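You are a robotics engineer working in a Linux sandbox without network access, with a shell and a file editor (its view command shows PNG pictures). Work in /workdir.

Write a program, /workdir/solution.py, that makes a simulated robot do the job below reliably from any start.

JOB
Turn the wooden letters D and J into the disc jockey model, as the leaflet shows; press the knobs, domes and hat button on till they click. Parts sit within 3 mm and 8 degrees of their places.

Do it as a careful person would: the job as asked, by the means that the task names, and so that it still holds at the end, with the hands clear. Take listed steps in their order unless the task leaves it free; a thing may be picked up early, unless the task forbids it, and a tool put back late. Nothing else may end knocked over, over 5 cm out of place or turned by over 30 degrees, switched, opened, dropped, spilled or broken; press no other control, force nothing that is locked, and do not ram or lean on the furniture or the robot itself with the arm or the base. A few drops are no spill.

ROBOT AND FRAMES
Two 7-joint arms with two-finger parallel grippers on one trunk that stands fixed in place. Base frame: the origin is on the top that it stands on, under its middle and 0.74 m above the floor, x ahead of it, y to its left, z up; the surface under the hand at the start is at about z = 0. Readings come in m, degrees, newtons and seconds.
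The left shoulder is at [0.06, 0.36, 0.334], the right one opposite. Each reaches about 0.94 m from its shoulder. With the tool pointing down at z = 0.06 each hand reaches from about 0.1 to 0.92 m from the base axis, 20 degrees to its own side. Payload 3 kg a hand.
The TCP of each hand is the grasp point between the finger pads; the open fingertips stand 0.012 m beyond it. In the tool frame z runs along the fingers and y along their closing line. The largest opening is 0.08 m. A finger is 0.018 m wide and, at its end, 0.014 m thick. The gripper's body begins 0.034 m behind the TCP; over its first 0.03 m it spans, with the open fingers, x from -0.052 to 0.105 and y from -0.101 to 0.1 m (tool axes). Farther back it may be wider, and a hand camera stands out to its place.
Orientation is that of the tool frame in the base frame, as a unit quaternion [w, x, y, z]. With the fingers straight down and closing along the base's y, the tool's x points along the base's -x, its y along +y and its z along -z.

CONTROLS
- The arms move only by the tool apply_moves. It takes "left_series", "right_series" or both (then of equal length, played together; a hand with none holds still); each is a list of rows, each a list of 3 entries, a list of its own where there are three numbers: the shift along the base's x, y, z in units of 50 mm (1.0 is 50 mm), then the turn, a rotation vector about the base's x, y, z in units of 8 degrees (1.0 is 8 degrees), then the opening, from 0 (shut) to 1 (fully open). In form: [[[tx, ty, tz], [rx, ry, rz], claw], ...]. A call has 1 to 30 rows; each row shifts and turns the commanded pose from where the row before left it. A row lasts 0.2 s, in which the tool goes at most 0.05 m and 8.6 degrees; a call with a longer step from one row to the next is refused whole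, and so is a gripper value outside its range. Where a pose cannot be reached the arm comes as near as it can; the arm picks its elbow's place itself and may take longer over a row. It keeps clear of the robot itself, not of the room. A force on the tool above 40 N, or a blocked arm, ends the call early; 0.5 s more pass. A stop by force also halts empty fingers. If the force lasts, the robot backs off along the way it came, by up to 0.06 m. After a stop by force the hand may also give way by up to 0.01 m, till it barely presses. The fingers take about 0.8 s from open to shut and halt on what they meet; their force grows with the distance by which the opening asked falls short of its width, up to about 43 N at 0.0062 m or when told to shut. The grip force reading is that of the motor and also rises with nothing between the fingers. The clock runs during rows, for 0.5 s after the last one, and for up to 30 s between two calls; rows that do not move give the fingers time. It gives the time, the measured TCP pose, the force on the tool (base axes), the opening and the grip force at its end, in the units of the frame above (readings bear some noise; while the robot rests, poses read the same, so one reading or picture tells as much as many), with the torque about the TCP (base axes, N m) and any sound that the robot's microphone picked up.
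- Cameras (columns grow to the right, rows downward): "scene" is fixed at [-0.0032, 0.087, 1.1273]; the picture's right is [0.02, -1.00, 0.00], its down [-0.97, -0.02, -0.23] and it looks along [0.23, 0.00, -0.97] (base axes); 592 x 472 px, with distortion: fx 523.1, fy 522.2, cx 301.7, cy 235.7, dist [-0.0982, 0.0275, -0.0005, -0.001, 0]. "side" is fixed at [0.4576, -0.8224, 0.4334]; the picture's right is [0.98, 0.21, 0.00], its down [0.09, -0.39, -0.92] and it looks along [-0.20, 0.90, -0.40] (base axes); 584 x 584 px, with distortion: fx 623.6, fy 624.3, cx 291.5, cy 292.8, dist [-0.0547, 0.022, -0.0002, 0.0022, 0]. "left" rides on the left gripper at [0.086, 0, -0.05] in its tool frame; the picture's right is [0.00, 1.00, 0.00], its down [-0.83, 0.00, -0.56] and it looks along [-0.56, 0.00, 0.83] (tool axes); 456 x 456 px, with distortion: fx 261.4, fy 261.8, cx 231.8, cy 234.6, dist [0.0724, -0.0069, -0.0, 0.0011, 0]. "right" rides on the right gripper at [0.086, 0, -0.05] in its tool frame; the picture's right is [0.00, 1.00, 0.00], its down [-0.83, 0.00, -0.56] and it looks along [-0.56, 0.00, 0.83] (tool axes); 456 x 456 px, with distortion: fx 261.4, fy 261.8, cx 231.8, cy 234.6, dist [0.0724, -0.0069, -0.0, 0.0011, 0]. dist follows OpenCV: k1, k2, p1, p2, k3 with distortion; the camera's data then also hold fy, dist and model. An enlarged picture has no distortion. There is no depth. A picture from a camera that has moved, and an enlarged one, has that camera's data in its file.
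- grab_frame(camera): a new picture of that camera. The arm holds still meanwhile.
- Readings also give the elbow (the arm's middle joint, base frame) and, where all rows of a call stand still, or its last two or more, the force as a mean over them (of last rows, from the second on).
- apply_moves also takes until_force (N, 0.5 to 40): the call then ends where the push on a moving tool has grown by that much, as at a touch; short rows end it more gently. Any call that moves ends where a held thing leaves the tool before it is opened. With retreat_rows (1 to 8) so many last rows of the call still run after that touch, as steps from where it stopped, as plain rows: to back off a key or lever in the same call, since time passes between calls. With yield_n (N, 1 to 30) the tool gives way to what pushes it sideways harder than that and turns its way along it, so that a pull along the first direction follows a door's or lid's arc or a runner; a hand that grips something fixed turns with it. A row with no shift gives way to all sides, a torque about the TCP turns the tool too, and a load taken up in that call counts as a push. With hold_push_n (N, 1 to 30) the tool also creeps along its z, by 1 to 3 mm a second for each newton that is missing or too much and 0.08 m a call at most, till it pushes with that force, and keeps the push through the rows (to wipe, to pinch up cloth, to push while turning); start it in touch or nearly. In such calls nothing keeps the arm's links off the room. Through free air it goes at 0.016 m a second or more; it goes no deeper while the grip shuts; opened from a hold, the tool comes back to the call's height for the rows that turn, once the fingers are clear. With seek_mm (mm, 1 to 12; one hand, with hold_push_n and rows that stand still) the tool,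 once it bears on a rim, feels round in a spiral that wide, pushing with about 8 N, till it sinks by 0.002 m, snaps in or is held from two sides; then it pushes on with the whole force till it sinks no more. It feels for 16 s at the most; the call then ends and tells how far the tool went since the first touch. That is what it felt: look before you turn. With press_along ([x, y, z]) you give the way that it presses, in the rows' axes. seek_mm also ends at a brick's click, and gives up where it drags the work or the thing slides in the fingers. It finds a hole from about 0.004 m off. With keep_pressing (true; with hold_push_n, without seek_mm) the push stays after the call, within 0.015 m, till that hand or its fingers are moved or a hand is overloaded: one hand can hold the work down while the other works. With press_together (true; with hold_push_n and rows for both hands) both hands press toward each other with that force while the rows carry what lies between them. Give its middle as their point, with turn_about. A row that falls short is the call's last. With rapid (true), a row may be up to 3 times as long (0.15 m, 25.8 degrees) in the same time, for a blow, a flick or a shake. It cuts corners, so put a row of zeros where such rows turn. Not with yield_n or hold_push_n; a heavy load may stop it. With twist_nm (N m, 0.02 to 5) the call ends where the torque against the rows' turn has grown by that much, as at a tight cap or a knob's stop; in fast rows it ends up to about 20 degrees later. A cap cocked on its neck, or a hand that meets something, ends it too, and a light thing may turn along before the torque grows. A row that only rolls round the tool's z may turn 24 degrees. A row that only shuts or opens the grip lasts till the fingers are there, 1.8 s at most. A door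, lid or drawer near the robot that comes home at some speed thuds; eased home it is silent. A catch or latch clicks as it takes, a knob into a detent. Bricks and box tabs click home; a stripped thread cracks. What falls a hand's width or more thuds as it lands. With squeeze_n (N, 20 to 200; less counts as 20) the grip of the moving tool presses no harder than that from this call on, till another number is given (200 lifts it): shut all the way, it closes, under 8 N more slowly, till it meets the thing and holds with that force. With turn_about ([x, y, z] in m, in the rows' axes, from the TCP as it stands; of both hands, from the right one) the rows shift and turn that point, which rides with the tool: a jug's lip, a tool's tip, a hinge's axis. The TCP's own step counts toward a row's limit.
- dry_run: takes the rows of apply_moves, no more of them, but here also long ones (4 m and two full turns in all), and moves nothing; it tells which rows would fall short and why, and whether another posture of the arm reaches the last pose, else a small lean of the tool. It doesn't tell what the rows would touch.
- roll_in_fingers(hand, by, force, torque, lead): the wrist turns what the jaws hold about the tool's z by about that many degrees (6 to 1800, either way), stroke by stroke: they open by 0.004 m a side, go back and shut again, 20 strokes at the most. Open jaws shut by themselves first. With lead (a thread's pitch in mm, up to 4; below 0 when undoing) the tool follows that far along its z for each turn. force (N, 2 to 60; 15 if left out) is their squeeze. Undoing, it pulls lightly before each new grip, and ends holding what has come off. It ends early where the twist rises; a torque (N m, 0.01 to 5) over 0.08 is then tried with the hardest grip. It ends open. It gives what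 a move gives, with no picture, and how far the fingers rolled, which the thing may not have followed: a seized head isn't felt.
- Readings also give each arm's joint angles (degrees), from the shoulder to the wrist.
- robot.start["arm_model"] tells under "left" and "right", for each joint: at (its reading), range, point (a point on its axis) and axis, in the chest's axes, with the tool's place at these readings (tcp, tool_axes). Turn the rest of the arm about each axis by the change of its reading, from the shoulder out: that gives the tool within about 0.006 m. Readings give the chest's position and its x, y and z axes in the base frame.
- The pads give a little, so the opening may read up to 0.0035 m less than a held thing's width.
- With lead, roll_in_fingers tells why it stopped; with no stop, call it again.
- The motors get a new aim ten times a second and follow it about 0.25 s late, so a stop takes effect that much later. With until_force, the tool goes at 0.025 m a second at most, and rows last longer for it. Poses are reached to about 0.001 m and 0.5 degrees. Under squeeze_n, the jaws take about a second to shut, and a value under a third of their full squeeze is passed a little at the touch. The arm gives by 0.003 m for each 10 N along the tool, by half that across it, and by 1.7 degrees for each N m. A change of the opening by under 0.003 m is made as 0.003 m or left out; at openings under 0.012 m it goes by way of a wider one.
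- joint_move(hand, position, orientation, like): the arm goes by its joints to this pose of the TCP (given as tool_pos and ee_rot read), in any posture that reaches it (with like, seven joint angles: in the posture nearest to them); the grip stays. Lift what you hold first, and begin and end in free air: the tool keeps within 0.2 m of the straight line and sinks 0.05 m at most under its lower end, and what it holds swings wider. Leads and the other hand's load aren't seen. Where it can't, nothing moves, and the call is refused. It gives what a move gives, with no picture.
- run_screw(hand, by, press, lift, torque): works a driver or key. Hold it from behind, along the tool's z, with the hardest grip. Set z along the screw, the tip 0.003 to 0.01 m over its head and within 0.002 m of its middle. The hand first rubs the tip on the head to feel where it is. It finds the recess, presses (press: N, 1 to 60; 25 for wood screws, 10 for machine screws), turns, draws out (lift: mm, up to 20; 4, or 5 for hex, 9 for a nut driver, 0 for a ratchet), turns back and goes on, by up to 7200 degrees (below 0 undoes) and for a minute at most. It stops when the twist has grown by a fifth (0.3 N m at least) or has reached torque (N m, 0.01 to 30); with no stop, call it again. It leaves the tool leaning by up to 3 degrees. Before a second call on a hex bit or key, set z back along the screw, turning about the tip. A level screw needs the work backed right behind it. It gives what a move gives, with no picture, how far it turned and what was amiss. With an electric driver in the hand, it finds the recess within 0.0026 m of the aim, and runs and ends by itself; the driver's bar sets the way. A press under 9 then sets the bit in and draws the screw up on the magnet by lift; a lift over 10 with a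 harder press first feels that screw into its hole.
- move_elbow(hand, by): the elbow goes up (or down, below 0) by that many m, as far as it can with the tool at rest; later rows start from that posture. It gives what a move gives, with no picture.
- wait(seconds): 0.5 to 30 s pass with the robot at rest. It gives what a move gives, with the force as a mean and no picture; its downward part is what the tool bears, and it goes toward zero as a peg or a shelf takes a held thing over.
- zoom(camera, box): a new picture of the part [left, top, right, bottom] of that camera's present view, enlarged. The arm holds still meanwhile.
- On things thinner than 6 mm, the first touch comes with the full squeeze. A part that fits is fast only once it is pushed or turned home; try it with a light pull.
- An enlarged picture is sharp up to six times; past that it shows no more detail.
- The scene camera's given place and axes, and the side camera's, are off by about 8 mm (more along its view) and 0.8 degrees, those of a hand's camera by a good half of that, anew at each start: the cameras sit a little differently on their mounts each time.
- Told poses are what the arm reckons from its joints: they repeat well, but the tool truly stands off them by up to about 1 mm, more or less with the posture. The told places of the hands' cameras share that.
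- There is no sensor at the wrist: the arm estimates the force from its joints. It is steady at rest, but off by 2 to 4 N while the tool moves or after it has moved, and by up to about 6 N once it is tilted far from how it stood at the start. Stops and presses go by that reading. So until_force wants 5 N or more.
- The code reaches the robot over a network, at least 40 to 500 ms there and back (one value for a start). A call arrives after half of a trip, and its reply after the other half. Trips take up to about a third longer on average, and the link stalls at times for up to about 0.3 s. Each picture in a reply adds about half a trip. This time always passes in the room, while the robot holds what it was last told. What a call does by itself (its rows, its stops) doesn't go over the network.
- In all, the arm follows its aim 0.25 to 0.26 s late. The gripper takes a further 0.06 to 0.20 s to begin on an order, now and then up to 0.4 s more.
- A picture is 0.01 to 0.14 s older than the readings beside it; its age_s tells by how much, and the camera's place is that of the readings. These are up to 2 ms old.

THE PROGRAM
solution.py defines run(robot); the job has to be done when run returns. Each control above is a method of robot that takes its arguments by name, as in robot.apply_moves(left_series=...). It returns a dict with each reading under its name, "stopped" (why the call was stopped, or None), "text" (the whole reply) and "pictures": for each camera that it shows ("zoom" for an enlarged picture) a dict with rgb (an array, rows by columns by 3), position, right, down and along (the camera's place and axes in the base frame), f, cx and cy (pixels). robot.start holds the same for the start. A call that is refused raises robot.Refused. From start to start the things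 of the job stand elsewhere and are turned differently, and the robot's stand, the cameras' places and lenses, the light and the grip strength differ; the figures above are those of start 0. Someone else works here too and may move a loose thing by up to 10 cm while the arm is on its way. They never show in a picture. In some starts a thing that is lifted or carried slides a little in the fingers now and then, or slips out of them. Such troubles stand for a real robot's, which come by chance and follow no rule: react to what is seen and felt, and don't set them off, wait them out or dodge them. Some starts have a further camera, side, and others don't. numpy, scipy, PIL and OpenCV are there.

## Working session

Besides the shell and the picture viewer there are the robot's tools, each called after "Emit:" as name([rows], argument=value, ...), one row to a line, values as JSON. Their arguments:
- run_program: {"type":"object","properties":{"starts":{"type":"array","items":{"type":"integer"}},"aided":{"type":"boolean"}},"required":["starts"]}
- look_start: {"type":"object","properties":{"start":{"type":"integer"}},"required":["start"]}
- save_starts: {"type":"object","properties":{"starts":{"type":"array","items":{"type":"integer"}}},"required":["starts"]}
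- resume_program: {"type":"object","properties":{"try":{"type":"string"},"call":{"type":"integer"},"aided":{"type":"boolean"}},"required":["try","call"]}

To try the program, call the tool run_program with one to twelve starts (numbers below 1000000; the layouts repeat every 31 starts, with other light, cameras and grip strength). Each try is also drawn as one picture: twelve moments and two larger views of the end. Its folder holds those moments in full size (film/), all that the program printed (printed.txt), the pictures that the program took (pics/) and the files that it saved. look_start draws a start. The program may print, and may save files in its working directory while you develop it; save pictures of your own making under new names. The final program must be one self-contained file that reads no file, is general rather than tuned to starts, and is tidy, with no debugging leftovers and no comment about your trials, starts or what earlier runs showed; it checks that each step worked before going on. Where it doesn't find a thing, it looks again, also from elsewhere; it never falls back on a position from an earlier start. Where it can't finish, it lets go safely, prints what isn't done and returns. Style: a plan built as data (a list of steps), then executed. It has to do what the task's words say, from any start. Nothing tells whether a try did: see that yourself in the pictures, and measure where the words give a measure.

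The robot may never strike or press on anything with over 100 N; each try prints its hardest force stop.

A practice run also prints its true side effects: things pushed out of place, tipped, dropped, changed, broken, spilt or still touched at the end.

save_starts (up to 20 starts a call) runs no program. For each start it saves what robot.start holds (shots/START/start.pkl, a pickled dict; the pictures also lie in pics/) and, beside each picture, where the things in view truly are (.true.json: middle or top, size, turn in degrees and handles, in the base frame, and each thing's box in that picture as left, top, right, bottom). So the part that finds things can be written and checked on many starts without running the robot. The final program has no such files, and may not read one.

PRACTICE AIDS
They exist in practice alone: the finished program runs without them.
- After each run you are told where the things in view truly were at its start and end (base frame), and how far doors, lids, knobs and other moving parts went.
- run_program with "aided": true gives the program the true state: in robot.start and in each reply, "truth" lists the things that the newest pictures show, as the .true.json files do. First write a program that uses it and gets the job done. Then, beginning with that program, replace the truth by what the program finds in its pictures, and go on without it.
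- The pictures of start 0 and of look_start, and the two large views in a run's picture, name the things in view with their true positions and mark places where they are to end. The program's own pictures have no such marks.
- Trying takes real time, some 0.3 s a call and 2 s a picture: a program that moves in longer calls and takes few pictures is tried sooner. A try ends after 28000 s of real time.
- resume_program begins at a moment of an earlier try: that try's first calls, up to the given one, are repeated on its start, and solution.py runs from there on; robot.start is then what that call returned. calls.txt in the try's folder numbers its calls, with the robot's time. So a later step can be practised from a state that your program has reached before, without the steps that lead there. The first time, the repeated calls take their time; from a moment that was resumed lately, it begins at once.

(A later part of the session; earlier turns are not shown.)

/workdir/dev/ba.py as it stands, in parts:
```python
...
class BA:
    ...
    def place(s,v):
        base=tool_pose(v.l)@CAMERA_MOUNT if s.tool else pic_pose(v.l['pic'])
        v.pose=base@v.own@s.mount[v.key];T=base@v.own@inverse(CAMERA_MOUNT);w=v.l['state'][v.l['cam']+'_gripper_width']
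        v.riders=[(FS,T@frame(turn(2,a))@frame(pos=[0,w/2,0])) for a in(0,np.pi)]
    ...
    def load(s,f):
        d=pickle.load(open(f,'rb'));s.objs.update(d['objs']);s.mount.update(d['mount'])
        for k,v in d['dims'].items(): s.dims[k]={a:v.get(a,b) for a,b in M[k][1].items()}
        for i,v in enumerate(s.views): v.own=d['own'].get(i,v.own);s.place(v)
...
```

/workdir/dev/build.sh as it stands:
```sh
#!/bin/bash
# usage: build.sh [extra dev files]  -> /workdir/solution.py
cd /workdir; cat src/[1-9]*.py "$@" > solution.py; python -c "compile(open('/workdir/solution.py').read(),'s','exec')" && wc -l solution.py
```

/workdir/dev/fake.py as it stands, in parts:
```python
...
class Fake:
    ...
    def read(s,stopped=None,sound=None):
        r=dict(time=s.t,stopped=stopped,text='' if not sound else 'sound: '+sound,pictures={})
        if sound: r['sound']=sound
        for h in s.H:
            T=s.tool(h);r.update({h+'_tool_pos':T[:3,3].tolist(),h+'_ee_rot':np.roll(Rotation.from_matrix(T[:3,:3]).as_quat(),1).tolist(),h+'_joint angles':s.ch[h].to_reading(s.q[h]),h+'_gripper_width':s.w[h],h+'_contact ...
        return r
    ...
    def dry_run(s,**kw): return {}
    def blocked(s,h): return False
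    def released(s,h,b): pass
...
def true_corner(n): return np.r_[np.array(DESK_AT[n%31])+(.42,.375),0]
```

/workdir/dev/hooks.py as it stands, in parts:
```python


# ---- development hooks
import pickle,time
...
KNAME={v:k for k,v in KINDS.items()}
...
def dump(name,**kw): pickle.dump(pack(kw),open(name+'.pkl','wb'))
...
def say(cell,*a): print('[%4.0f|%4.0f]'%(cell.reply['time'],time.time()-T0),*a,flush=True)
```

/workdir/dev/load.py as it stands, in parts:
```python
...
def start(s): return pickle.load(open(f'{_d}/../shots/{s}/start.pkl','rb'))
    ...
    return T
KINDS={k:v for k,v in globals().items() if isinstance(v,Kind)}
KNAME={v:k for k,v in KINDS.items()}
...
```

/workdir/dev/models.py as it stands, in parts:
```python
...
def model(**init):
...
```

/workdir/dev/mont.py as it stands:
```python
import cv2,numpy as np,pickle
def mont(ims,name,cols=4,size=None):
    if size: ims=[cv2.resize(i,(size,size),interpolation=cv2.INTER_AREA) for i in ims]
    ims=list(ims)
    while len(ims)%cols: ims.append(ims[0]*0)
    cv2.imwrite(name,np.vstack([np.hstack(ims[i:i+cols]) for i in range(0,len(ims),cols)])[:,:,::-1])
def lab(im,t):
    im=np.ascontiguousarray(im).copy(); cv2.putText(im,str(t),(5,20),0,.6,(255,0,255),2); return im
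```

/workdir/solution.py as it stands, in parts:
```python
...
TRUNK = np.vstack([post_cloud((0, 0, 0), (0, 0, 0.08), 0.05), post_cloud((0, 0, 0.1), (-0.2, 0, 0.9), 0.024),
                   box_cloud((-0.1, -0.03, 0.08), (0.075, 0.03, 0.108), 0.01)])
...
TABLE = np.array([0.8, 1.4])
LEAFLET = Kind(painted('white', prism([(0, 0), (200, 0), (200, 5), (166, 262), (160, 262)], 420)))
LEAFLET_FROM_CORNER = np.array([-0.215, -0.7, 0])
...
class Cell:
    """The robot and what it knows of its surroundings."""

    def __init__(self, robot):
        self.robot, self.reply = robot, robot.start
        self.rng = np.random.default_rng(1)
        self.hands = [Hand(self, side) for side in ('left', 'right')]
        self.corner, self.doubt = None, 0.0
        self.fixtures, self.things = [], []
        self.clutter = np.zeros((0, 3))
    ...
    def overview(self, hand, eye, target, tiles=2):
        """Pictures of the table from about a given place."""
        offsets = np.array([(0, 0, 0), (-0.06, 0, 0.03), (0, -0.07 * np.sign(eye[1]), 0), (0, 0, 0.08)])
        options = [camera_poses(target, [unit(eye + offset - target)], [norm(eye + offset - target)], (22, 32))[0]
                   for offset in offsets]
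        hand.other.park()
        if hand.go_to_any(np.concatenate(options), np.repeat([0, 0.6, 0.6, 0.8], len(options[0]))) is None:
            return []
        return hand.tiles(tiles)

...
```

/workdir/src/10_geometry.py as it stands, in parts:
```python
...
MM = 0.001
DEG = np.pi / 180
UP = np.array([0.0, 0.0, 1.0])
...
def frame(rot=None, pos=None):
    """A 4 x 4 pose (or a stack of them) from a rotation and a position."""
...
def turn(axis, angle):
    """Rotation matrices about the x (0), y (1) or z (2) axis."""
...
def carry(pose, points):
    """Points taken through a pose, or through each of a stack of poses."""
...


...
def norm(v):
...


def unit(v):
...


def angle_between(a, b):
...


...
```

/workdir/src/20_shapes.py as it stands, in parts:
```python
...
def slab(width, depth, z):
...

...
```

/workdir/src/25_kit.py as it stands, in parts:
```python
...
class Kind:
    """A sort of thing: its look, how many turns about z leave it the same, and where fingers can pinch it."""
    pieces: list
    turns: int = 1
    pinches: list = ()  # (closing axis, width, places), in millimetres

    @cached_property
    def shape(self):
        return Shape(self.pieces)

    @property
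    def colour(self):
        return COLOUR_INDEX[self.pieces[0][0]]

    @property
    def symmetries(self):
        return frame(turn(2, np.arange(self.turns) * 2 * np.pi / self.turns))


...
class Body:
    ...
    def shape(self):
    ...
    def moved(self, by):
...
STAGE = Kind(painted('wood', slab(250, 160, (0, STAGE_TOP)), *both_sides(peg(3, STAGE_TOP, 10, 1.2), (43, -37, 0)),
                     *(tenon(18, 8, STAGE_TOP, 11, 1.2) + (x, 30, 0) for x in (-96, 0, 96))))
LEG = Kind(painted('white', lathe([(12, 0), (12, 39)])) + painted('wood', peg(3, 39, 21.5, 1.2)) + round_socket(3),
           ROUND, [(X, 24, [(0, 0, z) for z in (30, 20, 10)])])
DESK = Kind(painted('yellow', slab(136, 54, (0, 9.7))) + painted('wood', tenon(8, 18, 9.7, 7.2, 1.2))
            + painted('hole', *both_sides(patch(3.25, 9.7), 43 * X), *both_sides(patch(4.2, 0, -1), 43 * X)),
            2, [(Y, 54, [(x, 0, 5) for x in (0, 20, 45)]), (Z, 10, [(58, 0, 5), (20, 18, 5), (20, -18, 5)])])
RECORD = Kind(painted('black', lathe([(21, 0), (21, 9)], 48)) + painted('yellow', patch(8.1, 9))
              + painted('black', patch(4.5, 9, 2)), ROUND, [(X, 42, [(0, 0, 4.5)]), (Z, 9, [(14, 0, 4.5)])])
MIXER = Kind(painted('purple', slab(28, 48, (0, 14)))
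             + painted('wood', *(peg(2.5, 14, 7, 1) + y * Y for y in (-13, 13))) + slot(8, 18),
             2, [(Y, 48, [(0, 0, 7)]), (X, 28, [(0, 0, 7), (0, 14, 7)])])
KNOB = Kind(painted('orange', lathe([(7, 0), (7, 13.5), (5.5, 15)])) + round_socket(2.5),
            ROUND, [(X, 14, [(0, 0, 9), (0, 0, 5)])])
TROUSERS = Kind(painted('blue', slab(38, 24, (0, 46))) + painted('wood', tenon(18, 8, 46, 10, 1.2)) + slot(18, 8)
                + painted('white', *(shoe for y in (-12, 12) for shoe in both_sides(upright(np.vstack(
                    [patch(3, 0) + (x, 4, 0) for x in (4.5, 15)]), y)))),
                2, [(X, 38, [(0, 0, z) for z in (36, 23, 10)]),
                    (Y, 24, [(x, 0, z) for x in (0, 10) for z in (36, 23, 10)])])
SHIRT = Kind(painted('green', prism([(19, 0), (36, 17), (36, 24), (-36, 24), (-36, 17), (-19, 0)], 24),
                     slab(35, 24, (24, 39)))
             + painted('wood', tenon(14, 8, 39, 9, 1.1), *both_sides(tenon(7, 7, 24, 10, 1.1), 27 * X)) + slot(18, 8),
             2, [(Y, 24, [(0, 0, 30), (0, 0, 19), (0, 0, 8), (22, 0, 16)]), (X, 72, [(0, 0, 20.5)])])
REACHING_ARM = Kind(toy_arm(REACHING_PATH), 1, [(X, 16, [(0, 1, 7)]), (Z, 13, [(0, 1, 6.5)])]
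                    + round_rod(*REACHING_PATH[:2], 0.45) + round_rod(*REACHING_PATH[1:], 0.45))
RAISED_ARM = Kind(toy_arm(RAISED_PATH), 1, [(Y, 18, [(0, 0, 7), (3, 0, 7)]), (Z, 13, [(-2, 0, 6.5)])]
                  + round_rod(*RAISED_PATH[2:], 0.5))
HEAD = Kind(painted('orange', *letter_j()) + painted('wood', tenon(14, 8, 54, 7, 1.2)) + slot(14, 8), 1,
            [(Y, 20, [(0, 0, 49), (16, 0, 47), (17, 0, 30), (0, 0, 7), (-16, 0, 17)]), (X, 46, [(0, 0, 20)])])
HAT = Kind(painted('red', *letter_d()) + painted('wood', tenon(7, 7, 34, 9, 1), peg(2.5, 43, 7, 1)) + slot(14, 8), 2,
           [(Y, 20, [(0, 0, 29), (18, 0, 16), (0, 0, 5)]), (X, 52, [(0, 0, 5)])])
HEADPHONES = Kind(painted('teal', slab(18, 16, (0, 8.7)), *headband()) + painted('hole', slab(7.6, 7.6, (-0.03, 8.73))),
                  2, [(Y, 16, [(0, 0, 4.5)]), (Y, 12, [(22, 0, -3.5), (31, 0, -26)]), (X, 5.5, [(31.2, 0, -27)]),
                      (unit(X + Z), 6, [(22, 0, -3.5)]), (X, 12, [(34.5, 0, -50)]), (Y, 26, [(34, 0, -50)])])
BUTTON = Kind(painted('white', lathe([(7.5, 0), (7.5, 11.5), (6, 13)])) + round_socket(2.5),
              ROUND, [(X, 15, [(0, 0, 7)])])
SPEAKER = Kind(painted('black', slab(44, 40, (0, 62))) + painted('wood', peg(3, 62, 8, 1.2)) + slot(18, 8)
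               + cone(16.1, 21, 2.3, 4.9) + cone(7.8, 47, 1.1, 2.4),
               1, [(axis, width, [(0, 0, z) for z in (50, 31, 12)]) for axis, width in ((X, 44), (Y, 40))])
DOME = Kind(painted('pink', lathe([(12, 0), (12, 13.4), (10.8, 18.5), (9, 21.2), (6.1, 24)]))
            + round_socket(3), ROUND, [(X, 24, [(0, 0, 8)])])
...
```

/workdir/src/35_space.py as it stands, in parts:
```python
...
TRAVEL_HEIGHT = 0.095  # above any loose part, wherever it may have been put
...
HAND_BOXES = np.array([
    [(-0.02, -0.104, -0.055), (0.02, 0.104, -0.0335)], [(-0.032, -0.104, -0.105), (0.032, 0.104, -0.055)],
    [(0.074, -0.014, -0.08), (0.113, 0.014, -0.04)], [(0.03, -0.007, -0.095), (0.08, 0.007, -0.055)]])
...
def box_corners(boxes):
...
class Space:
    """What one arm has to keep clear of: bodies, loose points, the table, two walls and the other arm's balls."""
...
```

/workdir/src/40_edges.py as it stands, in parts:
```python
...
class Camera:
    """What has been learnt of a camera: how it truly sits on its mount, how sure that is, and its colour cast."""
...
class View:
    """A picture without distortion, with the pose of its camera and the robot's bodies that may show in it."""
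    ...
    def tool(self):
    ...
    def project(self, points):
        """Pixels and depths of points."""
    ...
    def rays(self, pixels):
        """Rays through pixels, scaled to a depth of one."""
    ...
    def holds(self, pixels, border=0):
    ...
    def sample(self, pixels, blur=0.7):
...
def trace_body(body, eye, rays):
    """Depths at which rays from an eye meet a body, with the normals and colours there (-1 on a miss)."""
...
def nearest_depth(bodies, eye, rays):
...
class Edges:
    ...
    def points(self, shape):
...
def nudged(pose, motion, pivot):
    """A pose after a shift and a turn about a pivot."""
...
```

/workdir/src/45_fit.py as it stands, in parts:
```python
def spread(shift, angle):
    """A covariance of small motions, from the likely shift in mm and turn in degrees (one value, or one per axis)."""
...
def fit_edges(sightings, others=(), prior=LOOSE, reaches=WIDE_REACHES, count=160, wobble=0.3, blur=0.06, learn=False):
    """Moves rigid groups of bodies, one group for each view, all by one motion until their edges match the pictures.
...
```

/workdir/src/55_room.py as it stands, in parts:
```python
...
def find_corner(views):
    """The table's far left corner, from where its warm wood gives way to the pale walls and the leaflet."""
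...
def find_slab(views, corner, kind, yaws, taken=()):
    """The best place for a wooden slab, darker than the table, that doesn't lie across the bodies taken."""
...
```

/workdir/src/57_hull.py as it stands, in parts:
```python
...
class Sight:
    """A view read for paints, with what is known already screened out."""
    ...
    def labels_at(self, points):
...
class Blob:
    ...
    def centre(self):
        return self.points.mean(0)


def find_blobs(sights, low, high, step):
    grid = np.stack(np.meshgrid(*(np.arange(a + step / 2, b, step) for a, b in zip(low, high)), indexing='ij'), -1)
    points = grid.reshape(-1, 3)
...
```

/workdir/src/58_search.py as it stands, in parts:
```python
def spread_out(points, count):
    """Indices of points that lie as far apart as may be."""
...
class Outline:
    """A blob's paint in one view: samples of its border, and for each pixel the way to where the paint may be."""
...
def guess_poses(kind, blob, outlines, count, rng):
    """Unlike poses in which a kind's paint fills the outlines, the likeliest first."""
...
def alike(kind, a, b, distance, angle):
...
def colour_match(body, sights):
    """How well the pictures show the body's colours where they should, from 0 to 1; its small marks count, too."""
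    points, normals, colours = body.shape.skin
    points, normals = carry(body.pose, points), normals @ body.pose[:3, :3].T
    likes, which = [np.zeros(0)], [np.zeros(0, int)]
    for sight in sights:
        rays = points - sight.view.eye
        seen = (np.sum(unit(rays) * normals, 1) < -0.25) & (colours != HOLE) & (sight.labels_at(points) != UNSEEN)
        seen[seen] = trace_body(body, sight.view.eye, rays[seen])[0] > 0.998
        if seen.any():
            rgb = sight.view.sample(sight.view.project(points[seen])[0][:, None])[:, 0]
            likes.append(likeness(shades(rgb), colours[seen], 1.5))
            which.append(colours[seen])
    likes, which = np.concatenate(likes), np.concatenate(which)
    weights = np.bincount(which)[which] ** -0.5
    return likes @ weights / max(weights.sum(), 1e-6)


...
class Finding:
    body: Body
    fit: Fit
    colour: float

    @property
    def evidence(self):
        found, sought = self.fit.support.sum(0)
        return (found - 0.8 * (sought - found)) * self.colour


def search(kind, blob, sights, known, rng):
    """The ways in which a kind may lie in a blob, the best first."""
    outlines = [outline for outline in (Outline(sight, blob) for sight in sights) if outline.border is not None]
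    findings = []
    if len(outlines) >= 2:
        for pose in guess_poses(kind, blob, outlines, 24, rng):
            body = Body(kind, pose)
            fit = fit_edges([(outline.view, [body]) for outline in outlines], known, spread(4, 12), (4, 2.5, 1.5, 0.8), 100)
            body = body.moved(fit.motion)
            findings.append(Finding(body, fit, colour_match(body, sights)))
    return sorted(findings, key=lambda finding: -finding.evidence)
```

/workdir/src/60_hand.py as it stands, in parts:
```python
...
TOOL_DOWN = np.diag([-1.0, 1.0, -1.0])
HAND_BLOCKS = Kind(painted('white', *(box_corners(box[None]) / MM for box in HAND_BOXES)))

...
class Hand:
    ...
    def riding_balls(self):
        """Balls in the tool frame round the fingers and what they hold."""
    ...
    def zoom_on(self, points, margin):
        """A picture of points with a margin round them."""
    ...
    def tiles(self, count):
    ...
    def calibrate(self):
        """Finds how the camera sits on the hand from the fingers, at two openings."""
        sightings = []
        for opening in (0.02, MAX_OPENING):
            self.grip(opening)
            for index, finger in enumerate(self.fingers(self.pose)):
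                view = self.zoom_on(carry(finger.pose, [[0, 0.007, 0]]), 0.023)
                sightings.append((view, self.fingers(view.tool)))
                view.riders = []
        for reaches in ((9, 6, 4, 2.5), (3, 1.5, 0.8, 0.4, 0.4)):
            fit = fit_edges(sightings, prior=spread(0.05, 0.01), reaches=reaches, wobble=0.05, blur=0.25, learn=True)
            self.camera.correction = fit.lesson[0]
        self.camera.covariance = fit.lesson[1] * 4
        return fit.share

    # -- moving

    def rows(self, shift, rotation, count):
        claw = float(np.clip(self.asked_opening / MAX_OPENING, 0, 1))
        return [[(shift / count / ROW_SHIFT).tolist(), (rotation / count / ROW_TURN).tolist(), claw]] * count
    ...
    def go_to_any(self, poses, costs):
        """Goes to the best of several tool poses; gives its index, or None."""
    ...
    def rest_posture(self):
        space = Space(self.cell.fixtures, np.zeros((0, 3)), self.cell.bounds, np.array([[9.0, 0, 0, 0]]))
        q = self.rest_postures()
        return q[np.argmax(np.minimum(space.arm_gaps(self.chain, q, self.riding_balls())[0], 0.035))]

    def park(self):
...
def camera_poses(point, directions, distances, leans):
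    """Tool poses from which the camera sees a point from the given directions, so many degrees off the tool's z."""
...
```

```bash
cd /workdir; python - <<'E'
p='src/25_kit.py';s=open(p).read()
s=s.replace('''    @property
    def colour(self):''','''    @cached_property
    def volume(self):
        return sum(ConvexHull(points * MM).volume for colour, points in self.pieces if colour == self.pieces[0][0])

    @property
    def colour(self):''')
open(p,'w').write(s)
p='src/58_search.py';s=open(p).read()
s=s[:s.index("def search(")]+'''def search(kinds, blob, sights, known, rng):
    """The ways in which any of the kinds may lie in a blob, the best first."""
    outlines = [outline for outline in (Outline(sight, blob) for sight in sights) if outline.border is not None]
    if len(outlines) < 2:
        return []

    def tried(body):
        fit = fit_edges([(sight.view, [body]) for sight in sights], known, spread(4, 12), (4, 2.5, 1.5, 0.8), 100, 0.6)
        return Finding(body.moved(fit.motion), fit, colour_match(body.moved(fit.motion), sights))

    findings = [tried(Body(kind, pose)) for kind in kinds for pose in guess_poses(kind, blob, outlines, 24, rng)]
    for _ in range(3):
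        findings.sort(key=lambda finding: -finding.evidence)
        if findings[0].fit.share < 0.8:
            for body in [finding.body for finding in findings[:4]] * 3:
                motion = rng.normal(0, [1.5 * MM] * 3 + [12 * DEG] * 3)
                findings.append(tried(body.moved(nudged(np.eye(4), motion, blob.centre))))
    return sorted(findings, key=lambda finding: -finding.evidence)


def beyond_doubt(findings):
    """Whether the best finding fits well and has no rival."""
    best = findings[0]
    rivals = [other.evidence for other in findings if other.body.kind is not best.body.kind
              or not alike(best.body.kind, other.body.pose, best.body.pose, 5 * MM, 25 * DEG)]
    return (best.fit.share > 0.75 and best.colour > 0.6 and len(best.fit.support) > 2
            and max(rivals, default=0) < 0.8 * best.evidence)
'''
open(p,'w').write(s)
E
cat > src/70_cell.py <<'E'


# ----------------------------------------------------------------------------
# The robot in its room
# ----------------------------------------------------------------------------

LOOK_DIRECTIONS = np.array([turn(2, azimuth * DEG) @ turn(1, slant * DEG) @ UP for slant, azimuths in (
    (5, [0]), (28, range(0, 360, 45)), (48, range(15, 360, 30))) for azimuth in azimuths])
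CLOTH_HEIGHT = 0.045


class Cell:
    """The robot and what it knows of its surroundings."""

    def __init__(self, robot):
        self.robot, self.reply = robot, robot.start
        self.rng = np.random.default_rng(1)
        self.hands = [Hand(self, side) for side in ('left', 'right')]
        self.corner, self.doubt = None, 0.03
        self.mounts = [Body(TRUNK, np.eye(4))] + [Body(FOOT, frame(pos=hand.chain.shoulder * [1, 1, 0]))
                                                  for hand in self.hands]
        self.furniture = []  # the leaflet and the boards
        self.model = []      # the stage and the parts that stand on it
        self.loose = []      # the other parts, as far as they are found
        self.cloth = np.zeros((0, 3))

    def call(self, name, **arguments):
        reply = getattr(self.robot, name)(**arguments)
        self.reply = {**self.reply, **reply}
        return reply

    @property
    def bodies(self):
        return self.mounts + self.furniture + self.model + self.loose

    def near(self, point, distance=0.2, without=()):
        return [body for body in self.bodies
                if body not in without and norm(body.centre - point) < body.shape.radius + distance]

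    def space(self, hand, without=(), other_q=None):
        other = hand.other
        pose = other.pose if other_q is None else other.chain.tool(other_q)
        riding = other.riding_balls()
        balls = np.vstack([other.balls(other_q), np.c_[carry(pose, riding[:, :3]), riding[:, 3]]])
        return Space([body for body in self.bodies if body not in without], self.cloth, self.corner - self.doubt, balls)

    def hands_for(self, point):
        """The hands, the better placed first."""
        return sorted(self.hands, key=lambda hand: norm(hand.chain.shoulder - point) + 0.1 * hand.parked)

    # -- taking pictures

    def first_look(self):
        views = [View(self.call('zoom', camera=name, box=[0, 0, *picture['rgb'].shape[1::-1]])['pictures']['zoom'],
                      Camera()) for name, picture in self.robot.start['pictures'].items()]
        self.corner = find_corner(views)
        self.furniture = [Body(LEAFLET, frame(pos=self.corner + LEAFLET_FROM_CORNER))]

    def overview(self, hand, eye, target):
        """Pictures of the table from about a given place."""
        offsets = np.array([(0, 0, 0), (-0.06, 0, 0.03), (0, -0.07 * np.sign(eye[1]), 0), (0, 0, 0.08)])
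        options = [camera_poses(target, [unit(eye + offset - target)], [norm(eye + offset - target)], (22, 32))[0]
                   for offset in offsets]
        hand.other.park()
        if hand.go_to_any(np.concatenate(options), np.repeat([0, 0.6, 0.6, 0.8], len(options[0]))) is None:
            return []
        return hand.tiles(2)

    def survey(self, jitter=0.0):
        views = []
        middle = self.corner[1] - TABLE[1] / 2
        for hand, side in zip(self.hands, (1, -1)):
            for x, y in ((0.2, 0.16), (0.46, 0.16), (0.5, 0.47), (0.26, 0.5)):
                eye = np.array([x, middle + side * y, 0.42]) + self.rng.uniform(-jitter, jitter, 3)
                views += self.overview(hand, eye, np.array([0.18 + 0.45 * x, eye[1] - 0.02 * side, 0]))
        return views

    def go_look(self, points, earlier, hands=None, without=(), distances=(0.19, 0.25)):
        """Brings a camera to where it sees points from another side than the earlier views; gives its hand, or None."""
        centre = (points.min(0) + points.max(0)) / 2
        others = self.near(centre, without=without)
        samples = points[spread_out(points, 12)] + 0.004 * UP
        costs = [4 * np.mean(nearest_depth(others, eye, samples - eye) < 0.97) for eye in centre + 0.22 * LOOK_DIRECTIONS]
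        for view in earlier:
            closeness = np.minimum(1, (0.25 / norm(view.eye - centre)) ** 2)
            costs += 3 * closeness * np.exp(-(angle_between(LOOK_DIRECTIONS, view.eye - centre) / (45 * DEG)) ** 2)
        poses, which, distance = camera_poses(centre, LOOK_DIRECTIONS, distances, (12, 28))
        high = carry(poses, np.vstack([box_corners(HAND_BOXES), 0.012 * Z + np.outer([1, -1], 0.055 * Y)]))
        high = high[..., 2].min(1) > TRAVEL_HEIGHT
        for hand in hands or self.hands_for(centre):
            hand.other.park()
            if hand.go_to_any(poses[high], (np.array(costs)[which] + 4 * distance)[high]) is not None:
                return hand

    def look(self, points, earlier, count, **options):
        """Up to count close pictures of points."""
        views = []
        for _ in range(count):
            hand = self.go_look(points, earlier + views, **options)
            if hand:
                views.append(hand.zoom_on(points, 0.022))
        return views

    # -- finding things

    def sights(self, views, points):
        """The views that show some of the points, read for paints."""
        views = [view for view in views if view.holds(view.project(points)[0]).mean() > 0.25]
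        sights = [Sight(view, self.near(points.mean(0), 0.3), self.corner) for view in views]
        return [sight for sight in sights if np.mean(sight.labels_at(points) != UNSEEN) > 0.25]

    def learn_from(self, body, views):
        """Improves the mount of each camera that has seen a body from three sides."""
        for hand in self.hands:
            own = [(view, [body]) for view in views if view.camera is hand.camera]
            if len(own) > 2:
                fit = fit_edges(own, self.near(body.centre, without=[body]), spread(3, 5), (2.5, 1.5, 0.8, 0.8),
                                wobble=1.0, blur=0.3, learn=True)
                if fit.share > 0.7:
                    hand.camera.correction, hand.camera.covariance = fit.lesson

    def examine(self, blob, wanted, views, keen):
        """The part of a wanted kind that a blob is, if any; takes further views where it is in doubt."""
        findings = []
        for looks in (0, 2, 2):
            if looks:
                views += self.look(blob.points, [sight.view for sight in sights], looks)
            sights = self.sights(views, blob.points)
            blobs = find_blobs(sights, np.maximum(blob.points.min(0) - 0.008, [-9, -9, 0]), blob.points.max(0) + 0.008,
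                               0.0025)
            blob = next((new for new in blobs if new.colour == blob.colour), None)
            kinds = [kind for kind in dict.fromkeys(wanted) if blob and blob.may_be(kind)]
            if not kinds:
                return None
            findings = search(kinds, blob, sights, self.near(blob.centre), self.rng)
            share = findings[0].fit.share if findings else 0
            if findings and beyond_doubt(findings) or (looks and share > 0.75):
                break
            if not (keen or share > 0.55):
                return None
        if share > 0.55 and findings[0].colour > 0.5:
            self.learn_from(findings[0].body, [sight.view for sight in sights])
            return findings[0].body

    def identify(self, wanted, views, low, high):
        """Adds parts of the wanted kinds that lie in a region to the loose ones; gives the kinds still missing."""
        wanted, views = list(wanted), list(views)
        blobs = find_blobs([Sight(view, self.bodies, self.corner) for view in views], low, high, 0.004)
        cloths = [blob.points for blob in blobs if blob.volume > 0.0008 and blob.colour < WHITE]
        if cloths and not len(self.cloth):
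            self.cloth = cloths[0][cloths[0][:, 2] < CLOTH_HEIGHT]
        blobs = [blob for blob in blobs if blob.points[:, 2].min() < 0.05]
        blobs.sort(key=lambda blob: (blob.points[:, 2].min() > 0.02, blob.colour))
        for keen in (False, True):
            for blob in blobs:
                while any(blob.may_be(kind) for kind in wanted):
                    body = self.examine(blob, wanted, views, keen)
                    if body is None:
                        break
                    self.loose.append(body)
                    wanted.remove(body.kind)
        return wanted

    def find_furniture(self, views):
        def refined(body, shift, angle, reaches):
            prior = spread((shift, shift, 0.1), (0.01, 0.01, angle))
            return body.moved(fit_edges([(view, [body]) for view in views], (), prior, reaches, 400, 0.5, 0.5).motion)

        self.corner, self.doubt = find_corner(views), 0.012
        leaflet = refined(Body(LEAFLET, frame(pos=self.corner + LEAFLET_FROM_CORNER)), 15, 3, (20, 12, 6, 3, 2))
        slabs = [find_slab(views, self.corner, STAGE, range(0, 180, 2))]
        for _ in range(2):
            slabs.append(find_slab(views, self.corner, BOARD, range(-20, 21), slabs))
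        right, left = sorted((refined(slab, 4, 1, (4, 3, 2)) for slab in slabs[1:]), key=lambda slab: slab.centre[1])
        self.furniture, self.model = [leaflet, left, Body(PEG_BOARD, right.pose)], slabs[:1]

    def take_stock(self, wanted, views):
        high = self.corner + 0.08 * UP
        return self.identify(wanted, views, np.r_[0, high[1] - TABLE[1], 0], high)
E
python - <<'E'
p='/workdir/src/57_hull.py';s=open(p).read()
s=s.replace('''        return self.points.mean(0)
''','''        return self.points.mean(0)

    def may_be(self, kind):
        return kind.colour == self.colour and 0.2 < self.volume / kind.volume < 15
''')
open(p,'w').write(s)
p='/workdir/src/60_hand.py';s=open(p).read()
s=s.replace("space = Space(self.cell.fixtures, np.zeros((0, 3)), self.cell.bounds, np.array([[9.0, 0, 0, 0]]))","cell = self.cell\n        space = Space(cell.mounts + cell.furniture, cell.cloth, cell.corner - cell.doubt, np.array([[9.0, 0, 0, 0]]))")
s=s.replace('''        self.camera.covariance = fit.lesson[1] * 4
''','''        self.camera.covariance = fit.lesson[1] * 4
        whites = np.vstack([view.sample(view.project(carry(finger.pose, FINGER_WHITE))[0][:, None], 3)[:, 0]
                            [view.holds(view.project(carry(finger.pose, FINGER_WHITE))[0])]
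                            for view, fingers in sightings for finger in fingers])
        whites = np.median(whites / whites.mean(1, keepdims=True), 0)
        self.camera.gain = np.float32(np.clip(1 / whites, 0.85, 1.18))
''')
s=s.replace("HAND_BLOCKS = ","FINGER_WHITE = np.array([[11, 20, -20], [10, 17, -16], [-11, 20, -20], [-10, 17, -16]]) * MM\nHAND_BLOCKS = ")
open(p,'w').write(s)
E
grep -n "FINGER = " -A3 src/25_kit.py
```

```text
154:FINGER = Kind(painted('black', block((-8.8, 8.8), (0, 9.5), (-5.8, 9.5)))
155-              + painted('white', block((-8.8, 8.8), (9.5, 14.4), (-5.8, 9.5)), np.vstack(
156-                  [block((-8.4, 8.4), (8.2, 15.8), (-5.8,)), block((-12.2, 12.2), (20.5, 28.5), (-30,))])))
```

```bash
cd /workdir; python - <<'E'
p='/workdir/src/60_hand.py';s=open(p).read()
a=s.index("        whites = np.vstack(");b=s.index("        return fit.share")
s=s[:a]+'''        whites = []
        for view, fingers in sightings:
            pixels = np.argwhere(np.ones(view.size // 8)) * 8
            for finger in fingers:
                _, normals, colours = trace_body(finger, view.eye, view.rays(pixels))
                facing = (colours == WHITE) & (normals @ finger.pose[:3, :3].T @ view.tool[:3, 0] > 0.7)
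                whites.append(view.raw[tuple(pixels[facing].T[::-1])] + 1.0)
        whites = np.vstack(whites)
        self.camera.gain = np.float32(np.median(whites.mean(1, keepdims=True) / whites, 0).clip(0.85, 1.18))
'''+s[b:]
s=s.replace("FINGER_WHITE = np.array([[11, 20, -20], [10, 17, -16], [-11, 20, -20], [-10, 17, -16]]) * MM\n","")
open(p,'w').write(s)
p='/workdir/dev/fake.py';s=open(p).read()
s=s.replace("def blocked(s,h): return False","def blocked(s,h,kw): return False")
open(p,'w').write(s)
E
cat >> dev/hooks.py <<'E'
def desc(b):
    R=b.pose[:3,:3];return '%s(%.0f,%.0f,%.1f)y%.0f%s'%(KNAME[b.kind][:7],*(b.centre/MM),np.arctan2(R[1,0],R[0,0])/DEG,'' if R[2,2]>.999 else '^%.0f'%(np.arccos(R[2,2])/DEG))
ALLVIEWS=[]
_snap=Hand.snap
def snap(self,box):
    v=_snap(self,box);ALLVIEWS.append(v);return v
Hand.snap=snap
KIT=[LEG,LEG,DESK,RECORD,RECORD,MIXER,KNOB,KNOB,TROUSERS,SHIRT,REACHING_ARM,RAISED_ARM,HEAD,HAT,HEADPHONES,BUTTON,SPEAKER,SPEAKER,DOME,DOME]
E
cat > dev/e4.py <<'E'
def run(robot):
    c=Cell(robot); c.first_look()
    for h in c.hands: h.calibrate()
    views=c.survey(); c.find_furniture(views)
    missing=c.take_stock(KIT,views); say(c,'missing',[KNAME[k] for k in missing],'looks',len(ALLVIEWS)-40,[h.camera.gain.round(2) for h in c.hands])
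    n=len(ALLVIEWS);st=c.model[0];sv=[]
    for k in range(3):
        h=c.go_look(st.cloud,[v[0] for v in sv],distances=(.27,))
        if h: sv.append([h.zoom_on(st.cloud,.015)]+h.tiles(2)+[h.zoom_on(carry(st.pose,np.array([[x,y,22]])*MM),.028) for x,y in((43,33),(-43,33),(43,-33),(-43,-33))])
    dump('stock',views=views,close=ALLVIEWS[40:n],calib=ALLVIEWS[:8],stage=sv,loose=c.loose,model=c.model,furniture=c.furniture,cloth=c.cloth,corner=c.corner)
E
cat > dev/sim.py <<'E'
"""python dev/sim.py script.py layout : runs a dev script on the fake robot"""
import sys;sys.path.insert(0,'/workdir/dev')
from fake import *
import fake,os
n=int(sys.argv[2]);src=open('/workdir/dev/hooks.py').read().replace("KINDS={k:v for k,v in globals().items() if isinstance(v,Kind)}","")
import load
os.makedirs(f'/workdir/tmp/sim{n}',exist_ok=True)
lay=f'/workdir/tmp/layout{n}.pkl'
if os.path.exists(lay): bodies=[Body(KINDS[k],p) for k,p in pickle.load(open(lay,'rb'))]
else:
    bodies=[Body(KINDS[k],p) for k,p,_ in pickle.load(open(f'/workdir/tmp/bodies{n}.pkl','rb'))]+[Body(STAGE,frame(turn(2,-26*DEG),[.222,.081,0])),Body(BOARD,frame(pos=[.29,.362,0])),Body(PEG_BOARD,frame(pos=[.29,-.198,0]))]
exec(src,vars(load));exec(open(sys.argv[1]).read(),vars(load))
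r=Fake(n,true_corner(n),bodies,tints={BOARD:np.array([170,138,100.]),PEG_BOARD:np.array([170,138,100.])})
os.chdir(f'/workdir/tmp/sim{n}');load.run(r)
E
time python dev/sim.py dev/e4.py 0
```

```text
[  76|  60] missing ['RECORD', 'KNOB', 'BUTTON', 'DOME', 'DOME'] looks 4 [array([0.99, 1.  , 1.01], dtype=float32), array([0.99, 1.  , 1.01], dtype=float32)]
real	1m2.253s
user	1m18.123s
sys	0m1.392s
```

```bash
cd /workdir
dev/build.sh dev/hooks.py dev/e4.py
```

```text
1730 solution.py
```

Emit:
run_program(starts=[31,3,4,7,8,12,13,14,21,27,10,19])

```text
start 31: the simulator could not run this start; take another

start 3: the simulator could not run this start; take another

start 4: the program ran to its end; ended at 190 s after 126 calls; force stops 0; side effects: none; picture: runs/010_start4/film.png
truly, at the start (base frame, m): model stage middle [0.288, -0.069, 0.015], turned 89.0 degrees; toy speaker middle [0.46, 0.119, 0.041], turned -174.0 degrees; desk leg middle [0.252, 0.401, 0.031], turned -105.0 degrees; toy record middle [0.651, 0.315, 0.005], turned -7.0 degrees; toy speaker middle [0.348, 0.416, 0.035], turned -34.0 degrees; desk leg middle [0.372, 0.24, 0.037], turned -90.0 degrees; toy record middle [0.444, 0.006, 0.005], turned -60.0 degrees; desk top middle [0.305, 0.252, 0.015], turned -90.0 degrees; mixer block middle [0.432, 0.237, 0.017], turned -107.0 degrees; trouser block middle [0.27, -0.271, 0.034], turned 86.0 degrees; shirt block middle [0.24, -0.355, 0.03], turned -90.0 degrees; reaching arm middle [0.255, -0.457, 0.012], turned 167.0 degrees; raised arm middle [0.076, -0.152, 0.008], turned -174.0 degrees; j-shaped head middle [0.54, -0.377, 0.031], turned 167.0 degrees; d-shaped hat middle [0.4, -0.345, 0.031], turned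 -5.0 degrees; toy headphones middle [0.361, -0.299, 0.017], turned -51.0 degrees
truly, at the end (base frame, m): model stage middle [0.288, -0.069, 0.015], turned 89.0 degrees; toy speaker middle [0.46, 0.119, 0.041], turned -174.0 degrees; desk leg middle [0.252, 0.401, 0.031], turned -105.0 degrees; toy record middle [0.651, 0.315, 0.005], turned -7.0 degrees; toy speaker middle [0.348, 0.416, 0.035], turned -34.0 degrees; desk leg middle [0.372, 0.24, 0.037], turned -90.0 degrees; toy record middle [0.444, 0.006, 0.005], turned -60.0 degrees; desk top middle [0.305, 0.252, 0.015], turned -90.0 degrees; mixer block middle [0.432, 0.237, 0.017], turned -107.0 degrees; trouser block middle [0.27, -0.271, 0.034], turned 86.0 degrees; shirt block middle [0.24, -0.355, 0.03], turned -90.0 degrees; reaching arm middle [0.255, -0.457, 0.012], turned 167.0 degrees; raised arm middle [0.076, -0.152, 0.008], turned -174.0 degrees; j-shaped head middle [0.54, -0.377, 0.031], turned 167.0 degrees; d-shaped hat middle [0.4, -0.345, 0.031], turned -5.0 degrees; toy headphones middle [0.361, -0.299, 0.017], turned -51.0 degrees
[ 165| 719] missing [] looks 16 [array([0.96, 1.01, 1.03], dtype=float32), array([0.98, 1.01, 1.01], dtype=float32)]

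start 7: the simulator could not run this start; take another

start 8: the simulator could not run this start; take another

start 12: the simulator could not run this start; take another

start 13: the simulator could not run this start; take another

start 14: the program did not end by itself; ended at 45 s after 60 calls; force stops 0; side effects: none; picture: runs/010_start14/film.png
truly, at the start (base frame, m): model stage middle [0.34, 0.13, 0.015], turned -90.0 degrees; toy speaker middle [0.465, 0.521, 0.041], turned 48.0 degrees; desk leg middle [0.432, 0.301, 0.037], turned 9.0 degrees; toy record middle [0.147, 0.564, 0.005], turned -74.0 degrees; toy speaker middle [0.462, 0.223, 0.035], turned -3.0 degrees; desk leg middle [0.388, 0.434, 0.037], turned 59.0 degrees; toy record middle [0.463, 0.363, 0.011], turned -76.0 degrees; desk top middle [0.303, 0.452, 0.015], turned -89.0 degrees; mixer block middle [0.397, 0.599, 0.011], turned 14.0 degrees; trouser block middle [0.474, 0.009, 0.012], turned -3.0 degrees; shirt block middle [0.266, -0.143, 0.03], turned -89.0 degrees; reaching arm middle [0.253, -0.223, 0.012], turned -91.0 degrees; raised arm middle [0.449, -0.079, 0.025], turned 150.0 degrees; j-shaped head middle [0.371, -0.056, 0.037], turned -19.0 degrees; d-shaped hat middle [0.366, -0.137, 0.031], turned 124.0 degrees; toy headphones middle [0.486, -0.171, 0.039], turned -23.0 degrees
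truly, at the end (base frame, m): model stage middle [0.34, 0.13, 0.015], turned -90.0 degrees; toy speaker middle [0.465, 0.521, 0.041], turned 48.0 degrees; desk leg middle [0.432, 0.301, 0.037], turned 9.0 degrees; toy record middle [0.147, 0.564, 0.005], turned -74.0 degrees; toy speaker middle [0.462, 0.223, 0.035], turned -3.0 degrees; desk leg middle [0.388, 0.434, 0.037], turned 59.0 degrees; toy record middle [0.463, 0.363, 0.011], turned -76.0 degrees; desk top middle [0.303, 0.452, 0.015], turned -89.0 degrees; mixer block middle [0.397, 0.599, 0.011], turned 14.0 degrees; trouser block middle [0.474, 0.009, 0.012], turned -3.0 degrees; shirt block middle [0.266, -0.143, 0.03], turned -89.0 degrees; reaching arm middle [0.253, -0.223, 0.012], turned -91.0 degrees; raised arm middle [0.449, -0.079, 0.025], turned 150.0 degrees; j-shaped head middle [0.371, -0.056, 0.037], turned -19.0 degrees; d-shaped hat middle [0.366, -0.137, 0.031], turned 124.0 degrees; toy headphones middle [0.486, -0.171, 0.039], turned -23.0 degrees

start 21: the simulator could not run this start; take another

start 27: the simulator could not run this start; take another

start 10: the simulator could not run this start; take another

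start 19: the simulator could not run this start; take another
```

```bash
cd /workdir; ls runs; ls -la runs/010_start14 runs/010_start4 | head -40; tail -3 runs/010_start14/calls.txt; cat runs/010_start14/printed.txt; free -m; cat /sys/fs/cgroup/memory.events /sys/fs/cgroup/memory.peak /sys/fs/cgroup/memory.max 2>/dev/null; dmesg 2>/dev/null | tail -5; ps aux --sort=-rss | head -8; df -h /workdir | tail -1; nproc
```

```text
002_start1
004_start0
005_start0
006_start0
007_start0
007_start19
007_start8
008_start19
009_start0
009_start19
009_start22
009_start3
009_start7
009_start8
010_start10
010_start12
010_start13
010_start14
010_start19
010_start21
010_start27
010_start3
010_start31
010_start4
010_start7
010_start8
runs/010_start14:
total 1188
drwxr-xr-x  4 agent agent    4096 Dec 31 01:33 .
drwxr-xr-x 28 agent agent    4096 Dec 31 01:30 ..
-rw-r--r--  1 agent agent     975 Jan  1  1970 calls.txt
drwxr-xr-x  2 agent agent    4096 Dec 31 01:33 film
-rw-r--r--  1 agent agent 1102830 Jan  1  1970 film.png
drwxr-xr-x  2 agent agent    4096 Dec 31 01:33 pics
-rw-r--r--  1 agent agent       0 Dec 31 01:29 printed.txt
-rw-r--r--  1 agent agent   86963 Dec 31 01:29 solution.py

runs/010_start4:
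total 52672
drwxr-xr-x  4 agent agent     4096 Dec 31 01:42 .
drwxr-xr-x 28 agent agent     4096 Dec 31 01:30 ..
-rw-r--r--  1 agent agent     2179 Jan  1  1970 calls.txt
drwxr-xr-x  2 agent agent     4096 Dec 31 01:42 film
-rw-r--r--  1 agent agent  1342749 Jan  1  1970 film.png
drwxr-xr-x  2 agent agent     4096 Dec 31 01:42 pics
-rw-r--r--  1 agent agent      117 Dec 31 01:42 printed.txt
-rw-r--r--  1 agent agent    86963 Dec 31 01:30 solution.py
-rw-r--r--  1 agent agent 52476686 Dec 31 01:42 stock.pkl
58 44.8 s zoom
59 44.9 s zoom
60 45.0 s zoom
               total        used        free      shared  buff/cache   available
Mem:            3984         355        3597          13         252        3629
Swap:              0           0           0
USER       PID %CPU %MEM    VSZ   RSS TTY      STAT START   TIME COMMAND
root         1  0.4  0.3  65536 13432 ?        S<Ll 00:13   0:26 /process_api --firecracker-init --addr 0.0.0.0:2024 --max-ws-buffer-size 32768 --block-local-connections --log-vsock-port 5002 --control-vsock-port 5001 --listen-vsock-port 2024 --tcp-readiness-only --auth-required
agent    14405  0.0  0.1   7112  4208 ?        R    01:43   0:00 ps aux --sort=-rss
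agent      450  0.0  0.0   6120  3628 ?        Ss   00:13   0:00 bash /dev/fd/3
agent    14393  0.0  0.0   6120  3364 ?        S    01:43   0:00 bash /dev/fd/3
agent    14406  0.0  0.0   7696  3260 ?        S    01:43   0:00 head -8
agent    14394  0.0  0.0   5860  2940 ?        S    01:43   0:00 bash /dev/fd/3
/dev/vda        252G  2.3G   79G   3% /
2
```

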